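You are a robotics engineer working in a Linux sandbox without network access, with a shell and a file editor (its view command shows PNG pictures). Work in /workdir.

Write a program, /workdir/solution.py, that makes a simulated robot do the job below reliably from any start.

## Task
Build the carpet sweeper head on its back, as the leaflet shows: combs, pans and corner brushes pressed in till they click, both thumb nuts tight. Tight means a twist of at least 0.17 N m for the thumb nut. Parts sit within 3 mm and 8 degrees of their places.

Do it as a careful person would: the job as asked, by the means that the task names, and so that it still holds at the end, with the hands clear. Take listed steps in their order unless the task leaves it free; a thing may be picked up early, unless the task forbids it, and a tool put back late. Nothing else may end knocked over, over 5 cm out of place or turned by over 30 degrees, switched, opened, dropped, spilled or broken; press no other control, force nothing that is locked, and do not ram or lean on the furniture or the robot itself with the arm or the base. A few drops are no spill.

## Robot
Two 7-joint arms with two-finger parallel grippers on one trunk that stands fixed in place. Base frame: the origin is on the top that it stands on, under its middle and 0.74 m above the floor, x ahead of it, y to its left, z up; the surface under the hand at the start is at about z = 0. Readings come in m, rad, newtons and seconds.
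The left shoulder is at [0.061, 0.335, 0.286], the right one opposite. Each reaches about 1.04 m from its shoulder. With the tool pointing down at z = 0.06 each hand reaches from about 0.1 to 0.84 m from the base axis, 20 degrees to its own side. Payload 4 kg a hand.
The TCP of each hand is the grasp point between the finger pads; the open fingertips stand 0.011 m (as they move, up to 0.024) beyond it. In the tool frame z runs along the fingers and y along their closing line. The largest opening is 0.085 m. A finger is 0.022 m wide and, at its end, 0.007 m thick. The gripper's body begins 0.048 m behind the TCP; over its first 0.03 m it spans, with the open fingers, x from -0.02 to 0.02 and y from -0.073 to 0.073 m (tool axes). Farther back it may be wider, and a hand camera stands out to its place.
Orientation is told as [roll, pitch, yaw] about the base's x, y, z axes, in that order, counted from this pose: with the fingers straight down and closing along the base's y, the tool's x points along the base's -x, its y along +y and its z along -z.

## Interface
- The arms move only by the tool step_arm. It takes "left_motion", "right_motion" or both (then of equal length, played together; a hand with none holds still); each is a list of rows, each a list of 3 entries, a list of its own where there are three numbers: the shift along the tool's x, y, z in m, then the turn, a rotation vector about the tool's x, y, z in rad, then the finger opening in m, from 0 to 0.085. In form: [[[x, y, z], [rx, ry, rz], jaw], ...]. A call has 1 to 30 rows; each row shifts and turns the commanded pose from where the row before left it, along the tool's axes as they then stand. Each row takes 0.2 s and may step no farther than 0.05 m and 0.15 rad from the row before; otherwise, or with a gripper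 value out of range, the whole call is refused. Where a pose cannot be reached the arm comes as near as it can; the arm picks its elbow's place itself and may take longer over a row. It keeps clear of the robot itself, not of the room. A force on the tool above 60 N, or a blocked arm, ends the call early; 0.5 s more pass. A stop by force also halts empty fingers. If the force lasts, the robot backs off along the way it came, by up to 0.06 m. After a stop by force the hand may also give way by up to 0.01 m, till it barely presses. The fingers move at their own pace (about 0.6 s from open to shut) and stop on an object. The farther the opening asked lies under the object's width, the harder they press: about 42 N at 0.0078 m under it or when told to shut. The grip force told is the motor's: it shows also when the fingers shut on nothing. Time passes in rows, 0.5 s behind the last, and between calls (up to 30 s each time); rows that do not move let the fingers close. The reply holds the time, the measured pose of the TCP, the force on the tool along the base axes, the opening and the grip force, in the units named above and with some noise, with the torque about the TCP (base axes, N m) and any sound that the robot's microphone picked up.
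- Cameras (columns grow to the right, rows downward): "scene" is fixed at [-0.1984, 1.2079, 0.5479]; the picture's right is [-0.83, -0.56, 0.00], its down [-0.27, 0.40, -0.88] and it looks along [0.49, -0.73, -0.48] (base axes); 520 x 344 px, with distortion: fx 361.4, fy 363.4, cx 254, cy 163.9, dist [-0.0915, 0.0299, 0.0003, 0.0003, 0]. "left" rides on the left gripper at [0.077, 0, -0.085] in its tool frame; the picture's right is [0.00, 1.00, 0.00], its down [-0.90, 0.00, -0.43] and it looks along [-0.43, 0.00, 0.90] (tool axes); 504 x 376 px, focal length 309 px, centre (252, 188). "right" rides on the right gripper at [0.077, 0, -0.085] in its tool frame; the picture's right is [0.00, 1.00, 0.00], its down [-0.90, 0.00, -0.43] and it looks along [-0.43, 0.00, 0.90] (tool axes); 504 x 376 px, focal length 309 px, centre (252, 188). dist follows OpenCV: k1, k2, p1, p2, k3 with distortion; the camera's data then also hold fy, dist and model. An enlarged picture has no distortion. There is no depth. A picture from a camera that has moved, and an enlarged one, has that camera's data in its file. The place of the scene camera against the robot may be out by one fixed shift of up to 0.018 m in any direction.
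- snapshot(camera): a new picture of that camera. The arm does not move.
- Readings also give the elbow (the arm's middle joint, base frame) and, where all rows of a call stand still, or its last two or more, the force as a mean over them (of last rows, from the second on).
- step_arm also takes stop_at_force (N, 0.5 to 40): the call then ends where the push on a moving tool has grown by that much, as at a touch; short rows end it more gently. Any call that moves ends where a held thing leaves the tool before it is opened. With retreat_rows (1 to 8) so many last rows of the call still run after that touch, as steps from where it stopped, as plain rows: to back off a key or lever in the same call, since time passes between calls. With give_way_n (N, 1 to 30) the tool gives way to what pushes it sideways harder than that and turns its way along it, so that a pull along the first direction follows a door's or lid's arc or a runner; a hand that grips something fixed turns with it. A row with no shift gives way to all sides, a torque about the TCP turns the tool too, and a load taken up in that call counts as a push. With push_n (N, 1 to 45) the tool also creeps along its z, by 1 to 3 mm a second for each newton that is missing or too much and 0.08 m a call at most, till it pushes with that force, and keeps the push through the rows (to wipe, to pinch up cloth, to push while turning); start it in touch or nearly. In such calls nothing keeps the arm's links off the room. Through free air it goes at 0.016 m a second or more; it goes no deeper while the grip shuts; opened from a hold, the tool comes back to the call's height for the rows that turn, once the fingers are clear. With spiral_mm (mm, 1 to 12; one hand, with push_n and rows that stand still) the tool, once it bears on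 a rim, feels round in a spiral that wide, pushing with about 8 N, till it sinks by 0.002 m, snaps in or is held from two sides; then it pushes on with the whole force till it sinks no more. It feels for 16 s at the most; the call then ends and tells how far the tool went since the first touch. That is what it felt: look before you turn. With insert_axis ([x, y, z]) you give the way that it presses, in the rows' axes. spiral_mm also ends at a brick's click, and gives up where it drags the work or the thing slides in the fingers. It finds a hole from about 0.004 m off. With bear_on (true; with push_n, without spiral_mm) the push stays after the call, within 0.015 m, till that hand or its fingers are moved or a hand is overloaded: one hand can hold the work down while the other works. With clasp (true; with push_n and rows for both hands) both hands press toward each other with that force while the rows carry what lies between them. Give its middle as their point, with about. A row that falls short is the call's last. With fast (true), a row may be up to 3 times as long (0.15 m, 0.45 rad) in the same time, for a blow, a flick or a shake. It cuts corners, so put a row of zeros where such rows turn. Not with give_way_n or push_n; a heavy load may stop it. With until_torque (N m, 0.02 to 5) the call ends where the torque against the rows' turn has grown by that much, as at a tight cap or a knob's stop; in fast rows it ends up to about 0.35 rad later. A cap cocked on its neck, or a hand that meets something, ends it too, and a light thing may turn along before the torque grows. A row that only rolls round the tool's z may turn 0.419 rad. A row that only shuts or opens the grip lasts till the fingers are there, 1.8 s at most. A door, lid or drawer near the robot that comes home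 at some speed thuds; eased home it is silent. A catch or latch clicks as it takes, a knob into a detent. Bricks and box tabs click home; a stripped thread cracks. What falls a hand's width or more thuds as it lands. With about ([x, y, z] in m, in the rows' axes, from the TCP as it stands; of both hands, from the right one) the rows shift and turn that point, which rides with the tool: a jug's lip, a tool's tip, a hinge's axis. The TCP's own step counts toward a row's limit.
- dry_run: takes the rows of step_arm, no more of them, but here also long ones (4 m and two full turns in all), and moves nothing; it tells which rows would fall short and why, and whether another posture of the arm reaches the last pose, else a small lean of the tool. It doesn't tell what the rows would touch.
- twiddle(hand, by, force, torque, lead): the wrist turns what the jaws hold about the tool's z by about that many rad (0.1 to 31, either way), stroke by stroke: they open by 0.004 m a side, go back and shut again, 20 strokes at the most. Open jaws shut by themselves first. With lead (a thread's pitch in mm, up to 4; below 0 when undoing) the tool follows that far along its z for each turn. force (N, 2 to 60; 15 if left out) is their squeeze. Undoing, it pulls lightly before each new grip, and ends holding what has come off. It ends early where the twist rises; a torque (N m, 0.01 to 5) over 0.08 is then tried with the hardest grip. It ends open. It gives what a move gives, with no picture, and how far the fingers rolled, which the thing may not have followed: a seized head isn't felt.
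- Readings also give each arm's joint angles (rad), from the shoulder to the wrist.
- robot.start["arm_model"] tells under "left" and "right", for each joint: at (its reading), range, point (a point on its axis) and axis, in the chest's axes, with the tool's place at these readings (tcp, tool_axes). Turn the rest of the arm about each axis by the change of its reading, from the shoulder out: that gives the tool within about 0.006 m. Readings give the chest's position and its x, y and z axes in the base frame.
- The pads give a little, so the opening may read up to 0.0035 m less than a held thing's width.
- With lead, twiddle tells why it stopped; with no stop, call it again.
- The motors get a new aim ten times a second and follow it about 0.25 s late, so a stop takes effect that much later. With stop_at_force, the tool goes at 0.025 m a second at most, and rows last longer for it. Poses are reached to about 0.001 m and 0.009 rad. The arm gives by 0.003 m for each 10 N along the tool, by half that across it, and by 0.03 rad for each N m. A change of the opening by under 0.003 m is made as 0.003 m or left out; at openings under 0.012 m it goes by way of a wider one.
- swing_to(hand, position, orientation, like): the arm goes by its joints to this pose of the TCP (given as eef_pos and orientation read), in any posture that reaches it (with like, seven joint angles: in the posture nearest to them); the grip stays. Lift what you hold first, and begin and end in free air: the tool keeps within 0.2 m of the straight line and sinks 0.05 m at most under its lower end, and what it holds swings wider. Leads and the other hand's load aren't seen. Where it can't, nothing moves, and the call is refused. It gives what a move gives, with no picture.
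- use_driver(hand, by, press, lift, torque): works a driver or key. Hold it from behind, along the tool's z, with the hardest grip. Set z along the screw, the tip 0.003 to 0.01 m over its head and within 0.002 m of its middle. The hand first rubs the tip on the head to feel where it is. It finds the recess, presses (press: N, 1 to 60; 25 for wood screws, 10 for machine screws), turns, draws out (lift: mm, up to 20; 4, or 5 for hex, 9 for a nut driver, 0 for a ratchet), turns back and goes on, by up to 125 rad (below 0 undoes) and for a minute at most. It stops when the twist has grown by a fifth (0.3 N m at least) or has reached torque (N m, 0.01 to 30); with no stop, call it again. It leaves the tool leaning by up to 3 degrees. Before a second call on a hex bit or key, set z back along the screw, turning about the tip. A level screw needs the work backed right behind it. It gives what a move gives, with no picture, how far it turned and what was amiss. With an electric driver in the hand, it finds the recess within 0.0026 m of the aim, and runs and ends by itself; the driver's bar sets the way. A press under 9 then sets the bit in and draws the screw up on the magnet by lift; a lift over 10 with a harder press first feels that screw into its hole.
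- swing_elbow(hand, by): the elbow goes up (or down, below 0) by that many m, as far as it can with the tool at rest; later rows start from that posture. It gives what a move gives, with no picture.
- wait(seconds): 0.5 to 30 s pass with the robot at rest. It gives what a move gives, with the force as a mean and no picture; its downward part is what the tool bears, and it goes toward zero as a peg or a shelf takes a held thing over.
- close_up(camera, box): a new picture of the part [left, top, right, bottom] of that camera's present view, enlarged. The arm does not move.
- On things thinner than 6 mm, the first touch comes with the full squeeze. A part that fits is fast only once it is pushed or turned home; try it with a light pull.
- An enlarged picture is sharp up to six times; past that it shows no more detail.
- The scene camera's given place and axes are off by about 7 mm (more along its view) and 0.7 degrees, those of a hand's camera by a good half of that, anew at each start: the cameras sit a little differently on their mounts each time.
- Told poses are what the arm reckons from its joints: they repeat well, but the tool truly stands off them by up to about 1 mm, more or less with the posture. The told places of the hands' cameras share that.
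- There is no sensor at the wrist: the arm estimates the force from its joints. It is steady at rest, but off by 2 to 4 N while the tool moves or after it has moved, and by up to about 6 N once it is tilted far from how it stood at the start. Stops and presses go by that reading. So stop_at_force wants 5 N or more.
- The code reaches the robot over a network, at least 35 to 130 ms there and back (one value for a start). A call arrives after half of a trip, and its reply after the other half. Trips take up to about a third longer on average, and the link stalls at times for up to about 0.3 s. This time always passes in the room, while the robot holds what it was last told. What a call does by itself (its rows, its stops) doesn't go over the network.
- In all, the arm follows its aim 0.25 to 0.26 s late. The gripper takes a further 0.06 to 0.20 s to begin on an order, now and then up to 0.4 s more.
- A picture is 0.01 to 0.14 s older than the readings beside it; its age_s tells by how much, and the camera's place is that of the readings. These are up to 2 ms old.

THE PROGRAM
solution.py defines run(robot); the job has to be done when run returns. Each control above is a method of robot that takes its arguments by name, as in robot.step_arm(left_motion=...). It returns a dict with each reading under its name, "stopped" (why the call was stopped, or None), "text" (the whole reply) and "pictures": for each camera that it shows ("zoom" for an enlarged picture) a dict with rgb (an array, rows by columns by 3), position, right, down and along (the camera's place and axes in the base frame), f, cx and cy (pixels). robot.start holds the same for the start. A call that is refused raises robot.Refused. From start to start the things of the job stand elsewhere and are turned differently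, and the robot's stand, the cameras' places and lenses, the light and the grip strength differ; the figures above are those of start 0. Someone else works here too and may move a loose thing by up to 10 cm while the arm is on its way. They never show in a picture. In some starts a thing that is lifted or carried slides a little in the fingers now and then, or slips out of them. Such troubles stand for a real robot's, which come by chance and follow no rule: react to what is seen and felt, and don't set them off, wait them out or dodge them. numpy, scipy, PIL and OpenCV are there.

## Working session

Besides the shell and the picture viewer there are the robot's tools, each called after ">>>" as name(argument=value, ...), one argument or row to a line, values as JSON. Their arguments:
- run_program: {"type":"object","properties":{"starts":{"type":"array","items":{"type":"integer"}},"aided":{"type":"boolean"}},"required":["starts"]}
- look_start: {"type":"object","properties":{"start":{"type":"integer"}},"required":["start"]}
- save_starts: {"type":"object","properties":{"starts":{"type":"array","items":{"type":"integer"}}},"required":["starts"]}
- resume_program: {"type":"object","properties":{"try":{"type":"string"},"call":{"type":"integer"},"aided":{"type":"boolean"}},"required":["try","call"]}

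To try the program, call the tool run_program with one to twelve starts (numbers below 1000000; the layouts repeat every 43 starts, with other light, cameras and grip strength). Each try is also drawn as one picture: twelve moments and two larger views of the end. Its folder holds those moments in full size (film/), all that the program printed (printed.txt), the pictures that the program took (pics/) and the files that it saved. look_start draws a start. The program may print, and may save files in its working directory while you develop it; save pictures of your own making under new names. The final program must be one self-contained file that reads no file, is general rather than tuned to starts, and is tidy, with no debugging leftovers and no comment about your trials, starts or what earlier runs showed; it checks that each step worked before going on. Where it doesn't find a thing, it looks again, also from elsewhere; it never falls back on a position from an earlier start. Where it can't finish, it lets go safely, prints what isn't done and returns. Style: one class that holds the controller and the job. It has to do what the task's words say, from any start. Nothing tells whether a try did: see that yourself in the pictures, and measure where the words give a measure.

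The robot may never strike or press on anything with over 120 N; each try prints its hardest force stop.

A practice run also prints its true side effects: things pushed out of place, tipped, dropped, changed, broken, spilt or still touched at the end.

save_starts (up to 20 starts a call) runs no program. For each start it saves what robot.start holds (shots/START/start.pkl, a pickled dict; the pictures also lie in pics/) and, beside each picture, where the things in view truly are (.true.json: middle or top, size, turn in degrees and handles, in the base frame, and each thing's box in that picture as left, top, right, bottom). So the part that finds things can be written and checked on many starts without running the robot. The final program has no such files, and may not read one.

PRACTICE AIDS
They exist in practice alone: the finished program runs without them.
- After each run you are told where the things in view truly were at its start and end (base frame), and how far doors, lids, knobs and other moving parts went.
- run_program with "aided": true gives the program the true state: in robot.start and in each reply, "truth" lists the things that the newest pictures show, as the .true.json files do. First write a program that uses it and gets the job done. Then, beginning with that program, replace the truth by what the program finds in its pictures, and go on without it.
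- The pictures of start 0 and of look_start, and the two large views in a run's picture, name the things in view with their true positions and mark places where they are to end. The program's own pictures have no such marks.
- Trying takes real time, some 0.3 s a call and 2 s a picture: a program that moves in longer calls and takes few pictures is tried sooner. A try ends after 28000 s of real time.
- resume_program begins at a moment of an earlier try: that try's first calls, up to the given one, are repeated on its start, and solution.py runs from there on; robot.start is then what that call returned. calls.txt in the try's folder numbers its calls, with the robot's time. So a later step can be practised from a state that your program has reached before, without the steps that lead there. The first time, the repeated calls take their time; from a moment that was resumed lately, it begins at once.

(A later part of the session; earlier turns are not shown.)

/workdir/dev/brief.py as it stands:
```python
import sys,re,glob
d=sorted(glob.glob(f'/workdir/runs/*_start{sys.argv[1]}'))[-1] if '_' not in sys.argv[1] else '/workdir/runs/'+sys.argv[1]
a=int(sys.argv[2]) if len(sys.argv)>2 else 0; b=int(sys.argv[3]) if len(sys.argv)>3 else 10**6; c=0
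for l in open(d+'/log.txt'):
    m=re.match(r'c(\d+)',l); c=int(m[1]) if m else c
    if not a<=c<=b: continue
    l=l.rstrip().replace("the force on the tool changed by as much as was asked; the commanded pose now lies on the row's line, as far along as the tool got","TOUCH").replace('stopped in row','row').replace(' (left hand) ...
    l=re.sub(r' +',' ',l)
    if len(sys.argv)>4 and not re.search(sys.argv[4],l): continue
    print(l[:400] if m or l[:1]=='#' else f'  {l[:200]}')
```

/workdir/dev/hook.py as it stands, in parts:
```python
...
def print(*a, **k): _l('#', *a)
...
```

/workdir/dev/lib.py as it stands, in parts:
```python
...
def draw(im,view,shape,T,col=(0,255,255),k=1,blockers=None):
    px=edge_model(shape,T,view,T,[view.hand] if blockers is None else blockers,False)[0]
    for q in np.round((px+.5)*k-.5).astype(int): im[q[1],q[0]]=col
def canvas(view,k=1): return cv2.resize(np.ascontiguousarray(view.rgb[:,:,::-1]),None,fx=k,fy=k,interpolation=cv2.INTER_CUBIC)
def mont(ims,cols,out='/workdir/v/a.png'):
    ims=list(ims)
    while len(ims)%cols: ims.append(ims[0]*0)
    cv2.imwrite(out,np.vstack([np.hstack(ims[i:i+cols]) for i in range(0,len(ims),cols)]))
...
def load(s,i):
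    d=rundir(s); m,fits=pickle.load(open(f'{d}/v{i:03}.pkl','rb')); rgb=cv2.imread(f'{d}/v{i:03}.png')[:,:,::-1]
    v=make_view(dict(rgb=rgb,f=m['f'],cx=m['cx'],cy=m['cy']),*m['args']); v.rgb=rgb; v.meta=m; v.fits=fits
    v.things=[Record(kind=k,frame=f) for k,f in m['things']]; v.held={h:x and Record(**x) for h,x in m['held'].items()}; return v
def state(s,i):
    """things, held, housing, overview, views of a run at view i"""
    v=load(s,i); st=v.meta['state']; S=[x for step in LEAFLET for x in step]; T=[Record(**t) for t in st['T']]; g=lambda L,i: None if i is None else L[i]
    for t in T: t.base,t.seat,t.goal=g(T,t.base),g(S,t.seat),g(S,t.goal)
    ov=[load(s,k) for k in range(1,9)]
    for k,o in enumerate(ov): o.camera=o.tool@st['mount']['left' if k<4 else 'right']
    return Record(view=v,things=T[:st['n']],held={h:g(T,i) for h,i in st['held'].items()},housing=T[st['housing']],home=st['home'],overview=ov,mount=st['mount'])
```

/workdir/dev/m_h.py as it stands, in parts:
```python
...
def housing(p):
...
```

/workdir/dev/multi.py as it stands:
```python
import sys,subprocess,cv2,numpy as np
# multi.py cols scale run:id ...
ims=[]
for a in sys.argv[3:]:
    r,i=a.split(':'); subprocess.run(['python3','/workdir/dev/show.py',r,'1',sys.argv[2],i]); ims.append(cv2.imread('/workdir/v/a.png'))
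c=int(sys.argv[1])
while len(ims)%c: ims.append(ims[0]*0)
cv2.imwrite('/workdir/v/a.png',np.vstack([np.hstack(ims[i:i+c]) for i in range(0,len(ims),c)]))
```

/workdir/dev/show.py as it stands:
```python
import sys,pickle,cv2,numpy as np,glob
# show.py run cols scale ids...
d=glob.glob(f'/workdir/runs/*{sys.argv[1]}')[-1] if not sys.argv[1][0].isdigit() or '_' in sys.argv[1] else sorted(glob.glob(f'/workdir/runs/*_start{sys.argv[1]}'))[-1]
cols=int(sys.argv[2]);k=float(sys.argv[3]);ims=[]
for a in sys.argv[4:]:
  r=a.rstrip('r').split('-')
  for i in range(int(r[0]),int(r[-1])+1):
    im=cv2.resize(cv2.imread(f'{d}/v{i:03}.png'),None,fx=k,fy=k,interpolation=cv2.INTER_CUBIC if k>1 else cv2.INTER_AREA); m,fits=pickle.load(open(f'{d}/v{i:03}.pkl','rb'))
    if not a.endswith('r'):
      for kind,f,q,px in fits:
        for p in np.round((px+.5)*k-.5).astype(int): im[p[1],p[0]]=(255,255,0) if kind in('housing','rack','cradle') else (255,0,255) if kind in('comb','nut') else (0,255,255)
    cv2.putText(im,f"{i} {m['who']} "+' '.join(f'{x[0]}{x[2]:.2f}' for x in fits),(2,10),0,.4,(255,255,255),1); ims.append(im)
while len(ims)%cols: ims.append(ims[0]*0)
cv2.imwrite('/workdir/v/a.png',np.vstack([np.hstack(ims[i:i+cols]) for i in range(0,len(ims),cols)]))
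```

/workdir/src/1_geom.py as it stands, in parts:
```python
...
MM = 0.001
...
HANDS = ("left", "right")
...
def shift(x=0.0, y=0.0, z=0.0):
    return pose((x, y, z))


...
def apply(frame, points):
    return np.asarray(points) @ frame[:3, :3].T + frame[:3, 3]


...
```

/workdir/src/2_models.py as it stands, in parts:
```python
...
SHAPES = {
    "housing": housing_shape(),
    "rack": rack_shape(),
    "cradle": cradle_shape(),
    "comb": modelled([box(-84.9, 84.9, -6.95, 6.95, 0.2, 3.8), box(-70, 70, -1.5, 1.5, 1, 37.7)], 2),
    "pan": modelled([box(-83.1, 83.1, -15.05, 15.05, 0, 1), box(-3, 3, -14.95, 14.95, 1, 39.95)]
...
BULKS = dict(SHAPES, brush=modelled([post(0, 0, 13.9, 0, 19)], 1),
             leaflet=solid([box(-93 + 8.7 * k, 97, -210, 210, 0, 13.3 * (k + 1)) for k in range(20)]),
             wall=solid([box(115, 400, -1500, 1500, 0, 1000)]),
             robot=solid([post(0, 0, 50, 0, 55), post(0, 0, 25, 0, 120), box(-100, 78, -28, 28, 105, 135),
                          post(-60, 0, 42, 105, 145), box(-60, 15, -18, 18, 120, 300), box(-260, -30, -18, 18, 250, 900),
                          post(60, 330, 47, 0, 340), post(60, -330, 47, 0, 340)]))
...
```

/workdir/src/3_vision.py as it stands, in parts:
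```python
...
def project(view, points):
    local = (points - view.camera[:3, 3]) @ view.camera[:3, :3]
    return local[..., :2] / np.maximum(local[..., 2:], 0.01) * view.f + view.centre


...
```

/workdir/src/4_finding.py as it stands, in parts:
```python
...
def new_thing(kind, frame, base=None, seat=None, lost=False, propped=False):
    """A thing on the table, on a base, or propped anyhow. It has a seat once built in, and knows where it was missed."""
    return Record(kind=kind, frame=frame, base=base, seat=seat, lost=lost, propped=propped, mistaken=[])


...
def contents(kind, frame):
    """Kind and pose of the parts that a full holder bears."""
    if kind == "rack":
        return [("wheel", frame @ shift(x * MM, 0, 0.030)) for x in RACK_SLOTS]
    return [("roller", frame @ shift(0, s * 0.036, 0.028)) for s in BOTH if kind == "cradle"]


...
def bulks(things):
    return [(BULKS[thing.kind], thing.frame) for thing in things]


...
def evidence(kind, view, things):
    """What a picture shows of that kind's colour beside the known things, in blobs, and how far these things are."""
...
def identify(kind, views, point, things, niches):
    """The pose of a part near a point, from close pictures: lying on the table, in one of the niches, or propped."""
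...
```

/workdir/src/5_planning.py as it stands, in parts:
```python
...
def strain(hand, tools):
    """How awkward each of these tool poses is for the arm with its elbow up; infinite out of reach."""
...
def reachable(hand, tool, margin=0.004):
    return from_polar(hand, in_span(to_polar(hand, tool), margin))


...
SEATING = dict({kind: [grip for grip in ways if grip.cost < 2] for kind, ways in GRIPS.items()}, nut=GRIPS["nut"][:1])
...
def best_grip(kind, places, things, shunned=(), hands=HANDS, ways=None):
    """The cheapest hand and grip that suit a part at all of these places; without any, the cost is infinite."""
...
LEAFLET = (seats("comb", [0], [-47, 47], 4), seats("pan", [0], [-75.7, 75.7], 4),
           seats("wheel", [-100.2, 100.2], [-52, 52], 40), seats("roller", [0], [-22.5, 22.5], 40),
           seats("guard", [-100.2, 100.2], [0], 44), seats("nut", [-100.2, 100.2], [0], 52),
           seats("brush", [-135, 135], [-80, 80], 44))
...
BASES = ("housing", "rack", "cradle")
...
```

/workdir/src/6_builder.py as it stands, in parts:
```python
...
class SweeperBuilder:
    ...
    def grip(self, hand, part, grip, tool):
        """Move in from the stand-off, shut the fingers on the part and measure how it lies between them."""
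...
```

View /workdir/v/a.png

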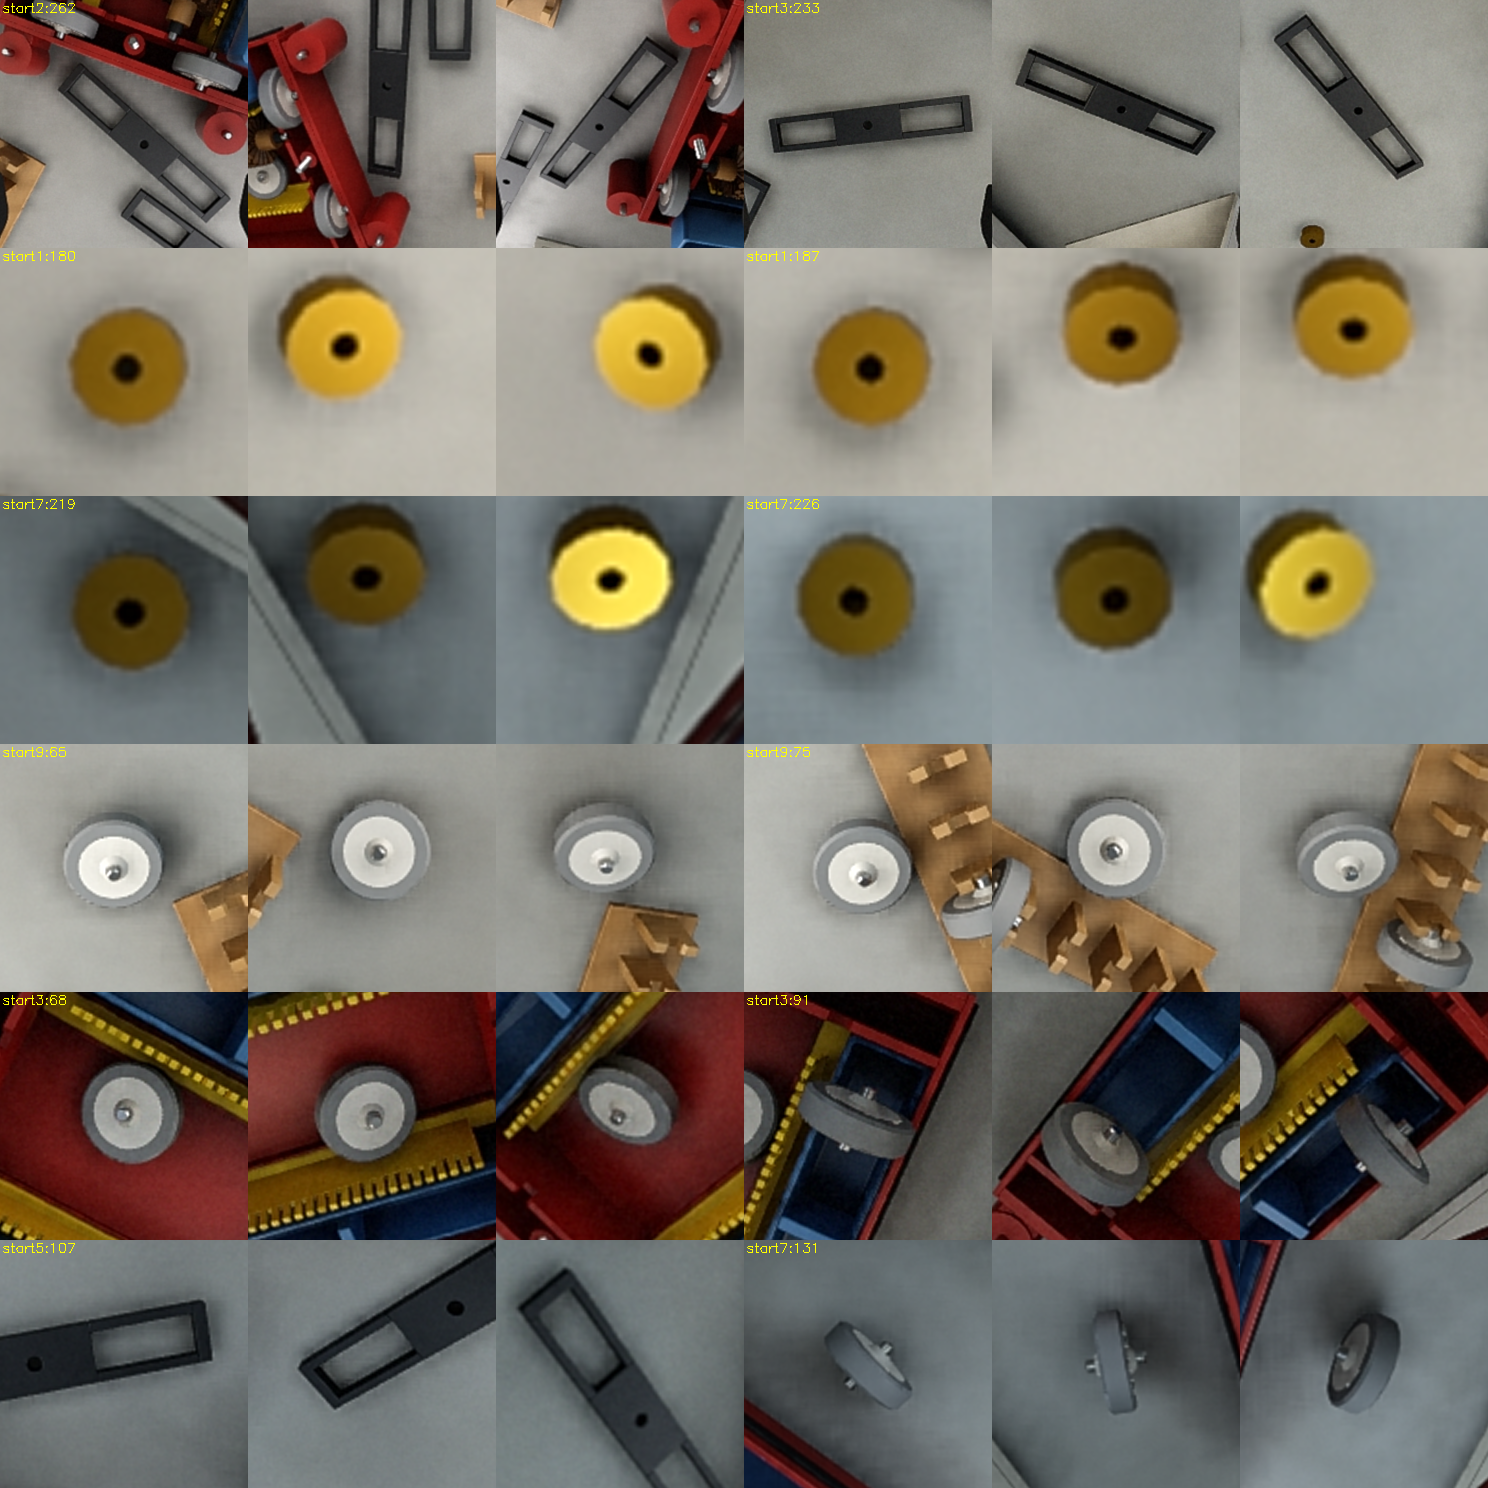

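```bash
cd /workdir && cat > dev/t_exam.py <<'EOF'
# t_exam.py kind RUNNO|run:view ... [-v] : identify() on the stored examine views against the truth
exec(open('/workdir/dev/lib.py').read())
import re
NAME={'comb':'brush comb','pan':'dust pan','guard':'wheel guard','nut':'thumb nut','brush':'corner brush','wheel':'sweeper wheel','roller':'brush roller'}
kind=sys.argv[1]; cases=[]; ims=[]
for a in sys.argv[2:]:
    if a=='-v': continue
    for d in sorted(glob.glob(f'/workdir/runs/{a.split(":")[0]}'+('' if ':' in a else '_*'))):
        seen=[]
        for l in open(d+'/log.txt'):
            if f'EXAM {kind} ' in l:
                i=int(l.split()[4]); p=np.array(re.findall(r'\[(.*?)\]',l)[0].split(),float)*MM
                if (':' in a and i==int(a.split(':')[1])) or (':' not in a and all(norm(p-q)>.015 for q in seen)): cases.append((os.path.basename(d),i,p)); seen.append(p)
for run,i,p in cases[:40]:
    S=state(run,i+2); T=[t for t in S.things if not (t.lost or t.base and t.base.lost)]; V=[load(run,i+k) for k in range(3)]
    N=[new_thing(kind,f,b) for b in T if b.kind in BASES for k,f in contents(b.kind,b.frame) if k==kind]
    t0=time.time(); o=identify(kind,V,p,T,N); mid=apply(o.frame,(BULKS[kind].low+BULKS[kind].high)/2)
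    tr=min([t for v in V for t in v.meta['truth'] or [] if t['name']==NAME[kind]],key=lambda t:norm(t['centre']-mid),default=None)
    print(run[4:],i,f'q{o.quality:.2f}','prop' if o.propped else o.base.kind if o.base else 'table','ax',f"{o.frame[2,0 if kind in('wheel','roller') else 2]:.2f}",tr and (np.round((mid-tr['centre'])*1e3).astype(int).tolist(),tr['centre'][2]),f'{time.time()-t0:.0f}s',flush=True)
    for v in V:
        im=canvas(v,3); m=cv2.resize(np.uint8(evidence(kind,v,T).mask==1),None,fx=3,fy=3); im[cv2.morphologyEx(m,cv2.MORPH_GRADIENT,np.ones((2,2)))>0]=(255,0,255)
        draw(im,v,SHAPES[kind],o.frame,k=3,blockers=[v.hand]+bulks(T)); c=project(v,p)*3; h=3*(SHAPES[kind].radius*1.1+.015)*v.f/norm(v.camera[:3,3]-p); s=124/h
        ims.append(cv2.warpAffine(cv2.dilate(im,np.ones((2,2))) if s<.7 else im,np.array([[s,0,124-s*c[0]],[0,s,124-s*c[1]]]),(248,248)))
if '-v' in sys.argv: mont(ims,6)
EOF
export OMP_NUM_THREADS=1; python3 dev/t_exam.py wheel 017 > /tmp/w.txt & python3 dev/t_exam.py wheel 017_start9:65 017_start9:75 017_start3:68 017_start7:106 017_start5:107 017_start5:88 017_start7:90 017_start1:79 -v >/dev/null; wait; cat /tmp/w.txt
```

```text
start1 66 q0.90 rack ax -0.00 ([0, -1, 0], 0.03) 4s
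start1 79 q0.80 table ax 0.00 ([3, 1, -3], 0.027) 4s
start1 92 q0.86 rack ax -0.01 ([0, 0, 0], 0.03) 5s
start1 99 q0.79 prop ax 0.02 ([0, 0, 1], 0.031) 3s
start2 128 q0.61 prop ax -0.94 ([0, -1, -3], 0.014) 3s
start2 131 q0.76 prop ax 0.95 ([-2, 0, -5], 0.014) 3s
start2 155 q0.86 rack ax -0.01 ([0, 0, -1], 0.03) 5s
start2 162 q0.73 prop ax 0.94 ([1, 2, -4], 0.014) 3s
start2 185 q0.91 prop ax -0.94 ([0, -1, -4], 0.018) 3s
start3 68 q0.92 prop ax 0.94 ([0, 0, -4], 0.018) 3s
start3 91 q0.90 prop ax 0.03 ([0, 0, 0], 0.054) 3s
start3 119 q0.84 table ax -0.00 ([0, 0, -1], 0.023) 4s
start3 132 q0.90 prop ax -0.02 ([0, 0, 0], 0.054) 3s
start5 88 q0.60 prop ax -0.54 ([3, -89, -11], 0.023) 3s
start5 91 q0.65 prop ax -0.21 ([110, -84, -14], 0.023) 3s
start5 100 q0.80 table ax -0.00 ([-2, 0, 0], 0.023) 4s
start5 107 q0.61 prop ax -0.33 ([-181, 178, -13], 0.024) 3s
start5 110 q0.74 prop ax 0.30 ([1, 1, -3], 0.024) 3s
start5 114 q0.57 prop ax 0.51 ([-106, 100, -13], 0.024) 3s
start5 129 q0.86 rack ax -0.01 ([0, -1, 0], 0.03) 4s
start5 142 q0.63 rack ax 0.01 ([0, -1, 0], 0.03) 4s
start7 83 q0.91 rack ax 0.00 ([1, 0, -1], 0.03) 4s
start7 90 q0.62 prop ax 0.07 ([88, -20, -26], 0.03) 2s
start7 93 q0.85 table ax -0.00 ([2, 0, -6], 0.03) 4s
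start7 106 q0.91 prop ax -0.93 ([-1, -2, -4], 0.014) 3s
start7 123 q0.88 prop ax -0.01 ([0, -1, 0], 0.054) 3s
start7 131 q0.88 table ax -0.00 ([0, 0, -1], 0.023) 5s
start9 65 q0.86 prop ax 0.94 ([-2, 2, -6], 0.014) 2s
start9 75 q0.88 prop ax -0.94 ([-2, 1, -5], 0.014) 2s
start9 83 q0.31 prop ax -0.47 ([112, 20, -15], 0.03) 3s
start9 93 q0.85 rack ax 0.01 ([0, 1, 0], 0.03) 4s
start9 100 q0.91 rack ax 0.00 ([0, 0, -1], 0.03) 4s
```

View /workdir/v/a.png

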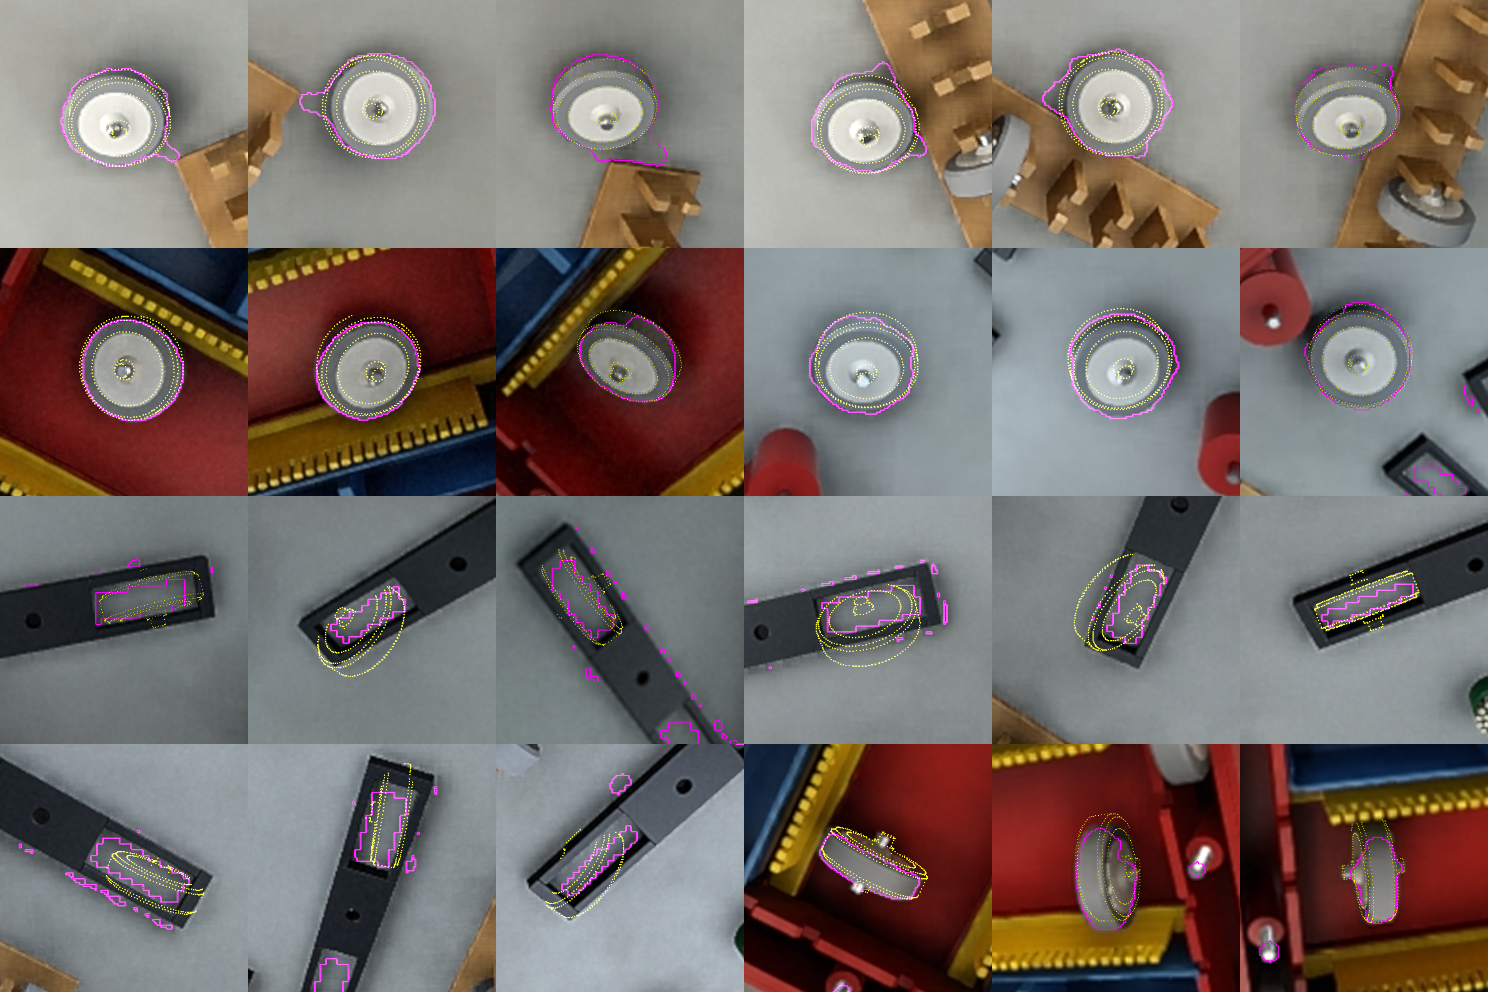

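```bash
cd /workdir && grep -n -B3 "stopped on its way" runs/017_start5/log.txt | cut -c1-330; echo; grep -E "EXAM" runs/017_start5/log.txt | tail -32 | awk '{printf "%s:%s%s%s ", $5,$6,$7,$8; print $NF}' | tr '\n' ' '; echo; grep -B6 -m1 "no clear way" runs/017_start1/log.txt | cut -c1-300;  grep -B4 -m1 "no clear way" runs/017_start5/log.txt | cut -c1-300; grep -B3 -m1 "no place to look" runs/017_start2/log.txt | cut -c1-200; for s in 1 2 7 9; do grep -B2 "gripped that way" runs/017_start$s/log.txt | grep -v "^--" | cut -c1-200; done
```

```text
2714-c1348 t2560 l _find/look_at/travel n13 [156.8  92.8 193.6] F [-0.5, 0.7, 0.1] o85.0 g0 stops so far: 1, the hardest at 68 N
2715-c1349 view 291 _find/look_at/_lk
2716-#    TRUTHVIEWS 289
2717:# Trouble: the right hand was stopped on its way.
--
3289-c1639 t3187 r _find/look_at/travel n27 [213.5  60.2 196.9] F [-1.0, -0.6, -0.7] o84.6 g0 stops so far: 2, the hardest at 79 N
3290-c1640 view 372 _find/look_at/_lk
3291-#    TRUTHVIEWS 370
3292:# Trouble: the right hand was stopped on its way.

285:[218.762.25.] q0.26 293:[298.89.25.] q0.23 296:[195.389.25.] q0.09 300:[260.88.25.] q0.32 303:[218.50.25.] q0.14 307:[280.317.25.] q0.22 310:[279.183.25.] q0.11 314:[439.158.25.] q0.28 318:[244.290.25.] q0.17 321:[380.186.25.] q0.11 325:[183.135.25.] q0.29 328:[382.152.25.] q0.19 332:[232.-607. q0.30 335:[395.-545. q0.15 339:[503.932.25.] q0.39 342:[532.872.25.] q0.25 346:[260.884.25.] q0.21 349:[199.946.25.] q0.14 353:[239.-571. q0.32 356:[349.-569. q0.15 360:[518.977.25.] q0.29 363:[359.1059. q0.18 367:[635.-826. q0.26 374:[237.292.25.] q0.14 377:[282.112.25.] q0.25 381:[185.383.25.] q0.09 384:[281.189.25.] q0.11 388:[281.317.25.] q0.16 391:[281.261.25.] q0.21 395:[635.-170. q0.23 398:[219.52.25.] q0.17 402:[381.188.25.] q0.12 
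c1197 dry take/travel/in_reach right hand would fall short: row 11, 12, 13, 14, 15 (row 11: joint 6 at its end (1 is at the shoulder); short by 0.019 m and 0.052 rad; another posture of the arm reaches the last pose)
c1198 dry take/travel/in_reach right hand would fall short: row 12, 13, 14, 15, 16 (row 12: joint 6 at its end (1 is at the shoulder); short by 0.029 m and 0.07 rad; another posture of the arm reaches the last pose)
c1199 dry take/travel/in_reach right hand would fall short: row 12, 13, 14, 15, 16 (row 12: joint 6 at its end (1 is at the shoulder); short by 0.068 m and 0.175 rad; another posture of the arm reaches the last pose)
c1200 dry take/travel/in_reach right hand would fall short: row 11, 12, 13, 14, 15 (row 11: joint 6 at its end (1 is at the shoulder); short by 0.041 m and 0.105 rad; another posture of the arm reaches the last pose)
c1201 dry take/travel/in_reach right hand would fall short: row 11, 12, 13, 14, 15 (row 11: joint 6 at its end (1 is at the shoulder); short by 0.028 m and 0.07 rad; another posture of the arm reaches the last pose)
c1202 dry take/travel/in_reach right hand would fall short: row 13, 14, 15, 16, 17 (row 13: joint 6 at its end (1 is at the shoulder); short by 0.044 m and 0.122 rad; another posture of the arm reaches the last pose)
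# Trouble: the right hand has no clear way.
c932 dry take/travel/in_reach right hand would fall short: row 10, 11, 12, 13, 14 (row 10: the arm would meet the other arm; short by 0.051 m and 0.14 rad; no clear posture reaches the last pose from here; it does with the tool turned by [0.244, 0.07, -0.017] rad about the base axes)
c933 dry take/travel/in_reach right hand would fall short: row 15, 16, 17, 18, 19 (row 15: the arm would meet the other arm; short by 0.081 m and 0.209 rad; no clear posture reaches the last pose from here; it does with the tool turned by [0.244, 0.07, -0.017] rad about the base axes)
c934 dry take/travel/in_reach right hand would fall short: row 14, 15, 16, 17, 18, 19 (row 14: the arm would meet the other arm; short by 0.067 m and 0.175 rad; no clear posture reaches the last pose from here; it does with the tool turned by [0.244, 0.07, -0.017] rad about the base axes)
c935 dry take/travel/in_reach right hand would fall short: row 12, 13, 14, 15, 16 (row 12: the arm would meet the other arm; short by 0.067 m and 0.175 rad; no clear posture reaches the last pose from here; it does with the tool turned by [0.244, 0.07, -0.017] rad about the base axes)
# Trouble: the right hand has no clear way.
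c1153 t1825 r find_again/sweep/travel n8 [ 258.2 -925.3  420.3] F [-2.1, -1.0, -0.9] o85.2 g0 
c1154 view 231 find_again/sweep/_lk
# NOTFOUND roller v219-231 table zrow [-0.05 -0.06  1.  ] ([394.0, -566.0, 829.0], -0.719, 56)
# Trouble: there is no place to look from.
   fit wheel mask q0.48 [-21.1  -8.8   0.2] [0.  0.  1.7]
   fit wheel q0.72 [ 0.8 -0.4  0. ] [-0.  -0.  -1.7]
# Trouble: the wheel can't be gripped that way.
   fit roller mask q0.29 [ 2.3  3.8 -0.8] [-0.  -0.  -0.1]
   fit roller q0.74 [-1.1  0.6  0.3] [ 0.  0. -0.]
# Trouble: the roller can't be gripped that way.
   fit brush q0.70 [ 1.3 -0.8 -0. ] [ 0.  0. -0.]
c1277 dry _dev/take/in_reach right hand would fall short: row 1, 2 (row 1: joint 1 at its end (1 is at the shoulder); short by 0.324 m and 0.401 rad; another posture of the arm reaches the last pose)
# Trouble: the brush can't be gripped that way.
   fit wheel mask q0.48 [-24.7  -1.8   0. ] [0.  0.  3.5]
   fit wheel q0.59 [ 0.9 -1.1 -0. ] [-0.  -0.  -0.8]
# Trouble: the wheel can't be gripped that way.
   fit roller mask q0.34 [-11.4   6.7  -1.8] [ 0.  -0.1 -0.1]
   fit roller q0.78 [0.4 0.2 0.4] [-0.  0.  0.]
# Trouble: the roller can't be gripped that way.
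   fit wheel mask q0.47 [  2.6 -19.6   0.2] [-0.  -0.  -0.2]
   fit wheel q0.82 [-0.1 -0.2 -0. ] [-0.   0.   0.4]
# Trouble: the wheel can't be gripped that way.
   fit roller mask q0.43 [22.  -1.8 -1.2] [ 0.   0.1 -0.1]
   fit roller q0.86 [ 0.1 -0.1  0.5] [-0.   0.   0.1]
# Trouble: the roller can't be gripped that way.
   fit wheel mask q0.59 [-0.9 -1.3 -0.1] [-0.   0.  -1.3]
   fit wheel q0.70 [ 0.3 -0.   0. ] [-0.   0.   1.2]
# Trouble: the wheel can't be gripped that way.
```

```bash
cd /workdir && grep -n "stopped in row" runs/017_start5/log.txt | grep -v "changed by as much" | cut -c1-420 | tail -2; python3 dev/brief.py 017_start5 1335 1342 | cut -c1-250; python3 dev/brief.py 017_start1 1186 1196 | cut -c1-260; python3 dev/brief.py 017_start7 1 2000 | grep -A9 "view 129" | cut -c1-150; python3 dev/multi.py 3 1 017_start7:129 017_start7:135 017_start5:214r 017_start9:167r 017_start5:188r 017_start2:37r
```

```text
2705:c1336 t2524 r examine/look_at/travel n18 [ 325.6 -869.   261.8] F [1.3, -0.7, 4.7] o86.2 g6 stops so far: 1, the hardest at 68 N | stopped in row 18 (right hand): the force on the tool passed its limit at 68 N (the readings are from after the stop); the commanded pose is now the measured one
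3282:c1630 t3165 r examine/look_at/travel n13 [ 387.  -760.2  171.2] F [-0.8, -0.4, -2.1] o84.6 g0 stops so far: 2, the hardest at 79 N | stopped in row 11 (right hand): the force on the tool passed its limit at 79 N (the readings are from after the stop); the commanded pose is now the measured one
c1336 t2524 r examine/look_at/travel n18 [ 325.6 -869. 261.8] F [1.3, -0.7, 4.7] o86.2 g6 stops so far: 1, the hardest at 68 N | row 18: the force on the tool passed its limit at 68 N (the readings are from after the stop)
# NOTFOUND guard v214-288 table zrow [-0.01 0.07 1. ] ([14.0, -4.0, 67.0], 0.048, 0)
c1338 t2531 r _find/look_at/travel n30 [ 528. -260. 246.8] F [-0.9, -0.4, -1.7] o84.6 g0 stops so far: 1, the hardest at 68 N
c1339 t2537 r _find/look_at/travel n26 [206.9 120.9 180. ] F [-0.6, -0.9, -0.3] o84.6 g0 stops so far: 1, the hardest at 68 N
c1340 view 289 _find/look_at/_lk
c1342 t2543 r _find/look_at/travel n22 [230.6 83.3 208.9] F [-1.9, -1.0, -1.2] o84.6 g0 stops so far: 1, the hardest at 68 N
c1187 t1969 l take/park/travel n30 [224.4 681. 413.4] F [-1.1, 0.7, 1.4] o85.2 g0
c1188 t1970 l take/park/travel n3 [182.7 706. 418.8] F [-0.4, 1.4, 0.9] o85.2 g0
c1189 dry take/travel/in_reach right hand would fall short: row 11, 12, 13, 14, 15 (row 11: joint 6 at its end (1 is at the shoulder); short by 0.019 m and 0.052 rad; another posture of the arm reaches the last pose)
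c1190 dry take/travel/in_reach right hand would fall short: row 12, 13, 14, 15, 16 (row 12: joint 6 at its end (1 is at the shoulder); short by 0.031 m and 0.087 rad; another posture of the arm reaches the last pose)
c1191 dry take/travel/in_reach right hand would fall short: row 12, 13, 14, 15, 16 (row 12: joint 6 at its end (1 is at the shoulder); short by 0.071 m and 0.175 rad; another posture of the arm reaches the last pose)
c1192 dry take/travel/in_reach right hand would fall short: row 11, 12, 13, 14, 15 (row 11: joint 6 at its end (1 is at the shoulder); short by 0.041 m and 0.105 rad; another posture of the arm reaches the last pose)
c1193 dry take/travel/in_reach right hand would fall short: row 11, 12, 13, 14, 15 (row 11: joint 6 at its end (1 is at the shoulder); short by 0.028 m and 0.07 rad; another posture of the arm reaches the last pose)
c1194 dry take/travel/in_reach right hand would fall short: row 13, 14, 15, 16, 17 (row 13: joint 6 at its end (1 is at the shoulder); short by 0.044 m and 0.122 rad; another posture of the arm reaches the last pose)
c1195 t1972 r take/travel/unfold n1 [ 156. -707.2 420.7] F [0.6, -0.7, 2.2] o85.2 g0
c1196 t1977 r take/travel/unfold n0 [ 185.9 -706.1 420.9] F [-0.1, 0.9, -0.8] o85.2 g0
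c637 view 129 _dev/take/_lk
   fit wheel mask q0.19 [-5.1 -2.7 0.1] [-0. -0. -0.1]
   fit wheel q0.20 [ 2.1 -5.7 0. ] [ 0. 0. -0.]
   fit wheel mask q0.31 [ -5.5 -17.8 0.1] [-0. 0. -1.1]
   fit wheel q0.67 [ 0.2 -0.6 -0. ] [0. 0. 0.9]
# Trouble: the wheel is not in its place.
c638 t1167 l _dev/withdraw n4 [420. 303.1 215.5] F [-0.3, -0.2, -0.1] o85.1 g0
c640 t1170 l sweep/look_at/travel n15 [442.8 277.2 344.2] F [0.0, 1.6, 0.2] o85.1 g0
c641 view 130 sweep/look_at/_lk
   fit wheel q0.57 [5.7 1.2 0.9] [-1.6 -2.8 -1.3]
```

View /workdir/v/a.png

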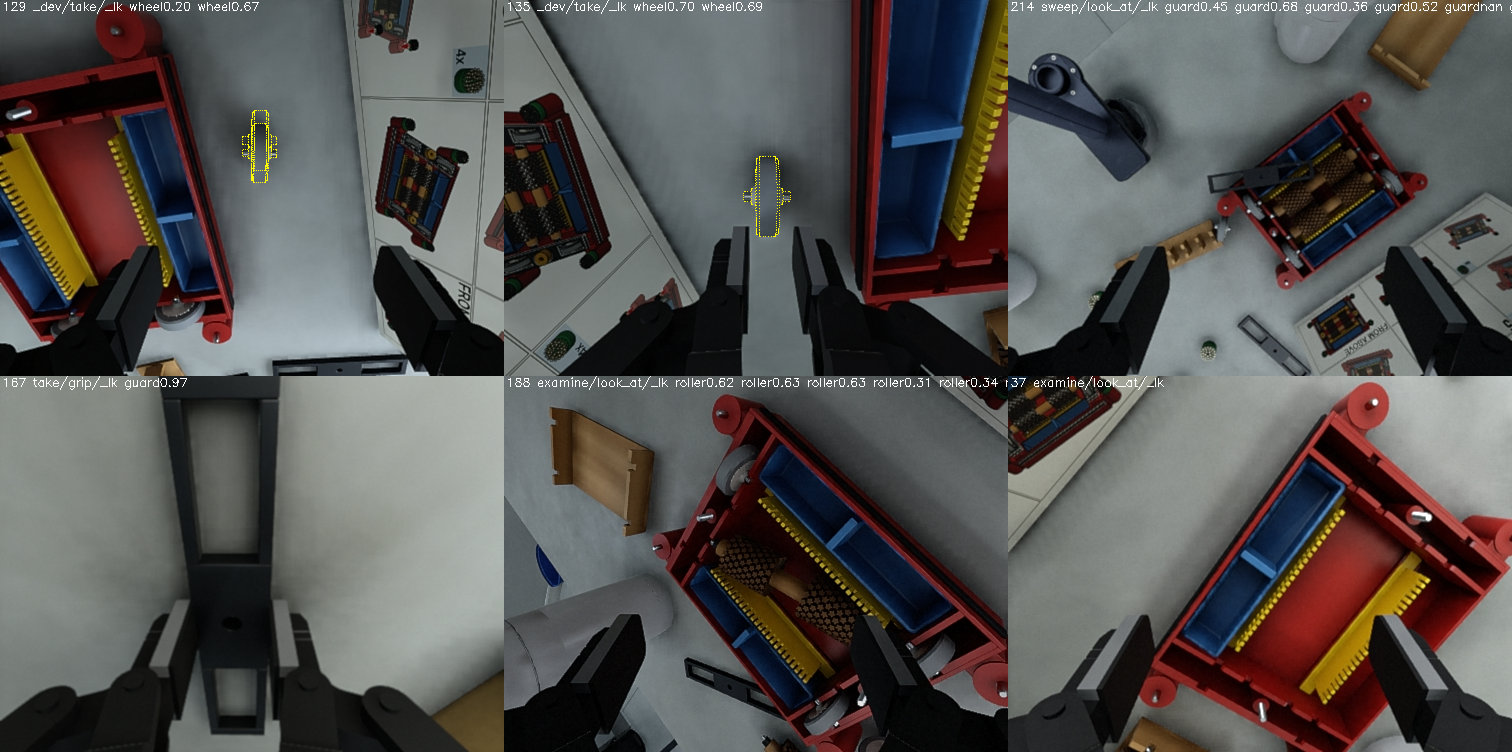

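```bash
cd /workdir && python3 - <<'EOF'
import cv2,glob,numpy as np
F=[sorted(glob.glob(f'/workdir/shots/{s}/pics/*scene.png'))[0] for s in (5,1,3,9,20,35)]
I=[cv2.imread(f) for f in F]; print(I[0].shape)
cv2.imwrite('v/a.png',np.vstack([np.hstack(I[:3]),np.hstack(I[3:])]))
EOF
python3 - <<'EOF'
import json,glob,collections,numpy as np
D=collections.defaultdict(list)
for s in range(40):
    T={}
    for f in glob.glob(f'/workdir/shots/{s}/pics/*.true.json'):
        j=json.load(open(f)); j=j if isinstance(j,list) else j.get('things',j)
        for t in j: T[t['name'],tuple(t.get('centre',t.get('top',[0])))]=t
    for (n,c),t in T.items(): D[n].append((c,t.get('size')))
for n,L in D.items():
    C=np.array([c for c,_ in L if len(c)==3]); print(n,len(L),L[0][1],C.min(0) if len(C) else '',C.max(0) if len(C) else '')
EOF
```

```text
(344, 520, 3)
sweeper housing 40 [0.3, 0.202, 0.06] [ 0.171 -0.318  0.03 ] [0.33 0.61 0.03]
brush roller 75 [0.179, 0.042, 0.042] [ 0.078 -0.058  0.028] [0.368 0.936 0.028]
wheel guard 79 [0.029, 0.166, 0.008] [ 0.03  -0.801  0.004] [0.599 0.374 0.004]
sweeper wheel 156 [0.027, 0.046, 0.046] [ 0.121 -0.718  0.03 ] [0.298 0.421 0.03 ]
brush comb 78 [0.17, 0.014, 0.038] [ 0.092 -0.464  0.005] [0.611 0.699 0.019]
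dust pan 79 [0.171, 0.037, 0.04] [ 0.05  -0.007  0.02 ] [0.579 0.944 0.02 ]
thumb nut 71 [0.025, 0.025, 0.01] [ 0.062 -0.592  0.005] [0.652 0.438 0.005]
corner brush 61 [0.028, 0.028, 0.019] [ 0.058 -0.557  0.01 ] [0.633 0.411 0.01 ]
sweeper leaflet 1 [0.42, 0.193, 0.265] [0.609 0.25  0.133] [0.609 0.25  0.133]
```

View /workdir/v/a.png

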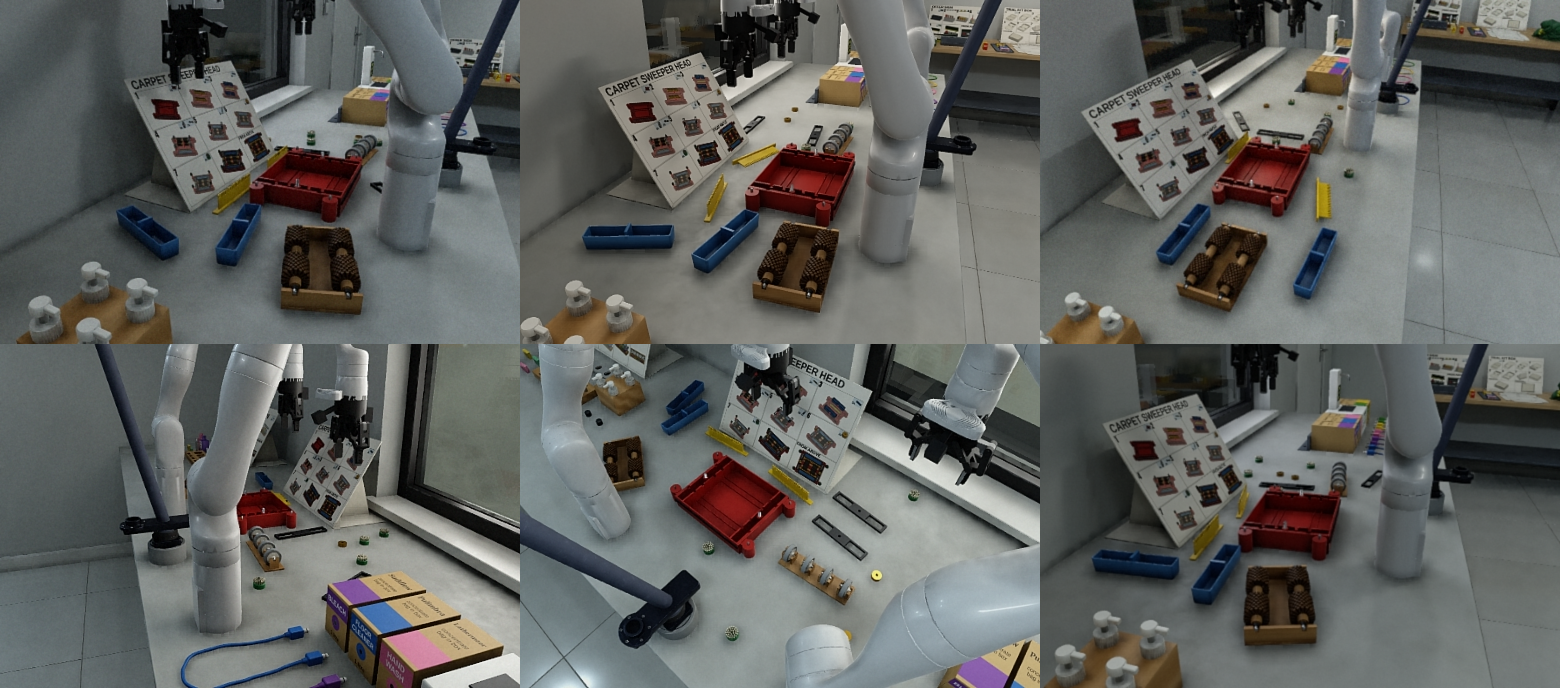

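```bash
cd /workdir && cat > /tmp/q.py <<'EOF'
exec(open('/workdir/dev/lib.py').read())
S=state('017_start1',244); T=[t for t in S.things if not t.lost]
for p in T:
    if p.kind=='brush': print(p.frame[:3,3],p.frame[2,2],p.seat and p.seat.place[:2,3])
for p in T:
    if p.kind=='brush' and not p.seat and p.frame[2,2]>.5:
        O=[t for t in T if t is not p]
        for s in LEAFLET[6]:
            for h in HANDS:
                b=best_grip('brush',[p.frame,S.housing.frame@s.place],O,(),[h],SEATING['brush']); a=best_grip('brush',[p.frame],O,(),[h])
                if b.cost<np.inf: t=b.frames[0]@b.grip.tool; print(h,b.cost,t[:3,2],strain(h,t),strain(h,reachable(h,t@shift(z=-.115))))
        for h in HANDS:
            a=best_grip('brush',[p.frame],O,(),[h])
            if a.cost<np.inf: t=a.frames[0]@a.grip.tool; print('any',h,a.cost,t[:3,2],strain(h,t),strain(h,reachable(h,t@shift(z=-.115))))
S=state('017_start5',188); print([ (t.kind,t.frame[:3,3]) for t in S.things if t.kind in('roller','housing')])
EOF
python3 /tmp/q.py; python3 dev/brief.py 017_start5 925 945 | cut -c1-150 | grep -v dry; python3 dev/brief.py 017_start1 1270 1290 | cut -c1-150 | grep -v fit
```

```text
[0.07 0.06 0.  ] 0.9999999562812816 None
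[ 0.22 -0.31  0.02] -0.9999992814667752 None
[0.35 0.02 0.04] 0.9999997044920685 [-0.14 -0.08]
right 2.560511842897617 [-0.17 -0.54 -0.83] 0.42620347898888533 0.42620347898888555
right 2.6813710643840323 [-0.17 -0.54 -0.83] 0.42620347898888533 0.42620347898888555
right 2.899624915404207 [-0.17 -0.54 -0.83] 0.42620347898888533 0.42620347898888555
any right 1.7027429884676633 [-0.17 -0.54 -0.83] 0.42620347898888533 0.42620347898888555
[('housing', array([ 0.28,  0.19, -0.  ])), ('roller', array([0.11, 0.01, 0.02])), ('roller', array([0.28, 0.26, 0.11]))]
c928 t1675 r take/travel/unfold n1 [ 158.4 -706.3 422.6] F [-0.4, -1.0, -1.2] o85.0 g0
c929 t1680 r take/travel/unfold n0 [ 186. -706.8 420.6] F [-0.6, -0.6, -0.2] o85.0 g0
# Trouble: the right hand has no clear way.
c936 t1683 l _dev/withdraw n4 [349.9 217.4 449.3] F [-0.1, 0.5, -0.7] o85.0 g0 left hand out of reach, approached as far as the arm can: row 3 (row 3:
c938 t1688 l take/park/travel n24 [183.5 707.4 419.7] F [0.5, 0.4, 0.3] o85.0 g0
c940 t1698 r _dev/take/travel n30 [422.2 67.7 396.4] F [-0.7, 0.4, 0.0] o85.0 g0
c941 t1701 r _dev/take/travel n12 [266.9 192.9 169.9] F [-0.6, -0.4, 0.0] o85.0 g0
c942 view 189 _dev/take/_lk
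   fit roller q0.65 [-0.6 0.4 0.3] [ 0. 0. -0.1]
c944 t1703 r _dev/take/stand_off n5 [275.1 190.7 93.2] F [-0.42, -0.53, -0.76] o21.5 g0
c945 view 190 _dev/take/_lk
   fit roller q0.61 [-0.1 -0.1 -0.1] [-0.1 -0. -0. ]
c1270 dry take/travel/in_reach right hand would fall short: row 12, 13, 14, 15 (row 12: joint 6 at its end (1 is at the shoulder); short by 0.063 m an
c1271 dry take/travel/in_reach right hand would fall short: row 11, 12, 13, 14 (row 11: joint 6 at its end (1 is at the shoulder); short by 0.069 m an
c1272 dry take/travel/in_reach right hand would fall short: row 11, 12, 13, 14 (row 11: joint 6 at its end (1 is at the shoulder); short by 0.056 m an
# Trouble: the right hand has no clear way.
c1274 t2018 r _dev/take/travel n30 [ 430.6 -224.4 403.2] F [0.7, -1.0, -1.0] o85.2 g0
c1275 t2022 r _dev/take/travel n30 [246. 12.2 429. ] F [1.8, 1.0, -3.1] o85.2 g0 right hand out of reach, approached as far as the arm can: row 16 (ro
c1276 view 245 _dev/take/_lk
c1277 dry _dev/take/in_reach right hand would fall short: row 1, 2 (row 1: joint 1 at its end (1 is at the shoulder); short by 0.324 m and 0.401 rad; 
# Trouble: the brush can't be gripped that way.
c1278 t2023 r _dev/withdraw n4 [252.4 10.4 439.8] F [0.8, 0.6, -0.7] o85.2 g0 right hand out of reach, approached as far as the arm can: row 2 (row 2:
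c1279 dry take/travel/in_reach right hand would fall short: row 2, 3, 4, 5, 6 (row 2: joint 1 at its end (1 is at the shoulder); short by 0.024 m and 
c1280 dry take/travel/in_reach right hand would fall short: row 5, 6, 7, 8, 13, 14, 15, 16 (row 5: joint 1 at its end (1 is at the shoulder); short by
c1281 dry take/travel/in_reach right hand would fall short: row 2, 3, 4, 5, 6, 7, 8 (row 2: joint 1 at its end (1 is at the shoulder); short by 0.029 
c1282 dry take/travel/in_reach right hand would fall short: row 2, 3, 4, 5, 6, 7 (row 2: joint 1 at its end (1 is at the shoulder); short by 0.029 m a
c1283 dry take/travel/in_reach right hand would fall short: row 2, 3, 4, 5, 6, 7, 8, 9, 10, 11, 12, 13 (row 2: joint 1 at its end (1 is at the shoulde
c1284 dry take/travel/in_reach right hand would fall short: row 2, 3, 4, 5, 6, 7 (row 2: joint 1 at its end (1 is at the shoulder); short by 0.029 m a
c1285 t2026 r take/travel/unfold n1 [222.6 10.3 440.1] F [2.8, 1.4, -1.4] o85.2 g0
c1286 t2035 r take/travel/unfold n0 [ 422.8 -491.1 420.5] F [-0.5, 1.1, 0.5] o85.2 g0
c1288 t2041 r _dev/take/travel n30 [331.6 -34.3 409.5] F [1.1, -0.6, -0.9] o85.2 g0
c1289 t2046 r _dev/take/travel n22 [143.7 74.6 125.8] F [0.4, 0.2, -0.2] o85.2 g0
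c1290 view 246 _dev/take/_lk
```

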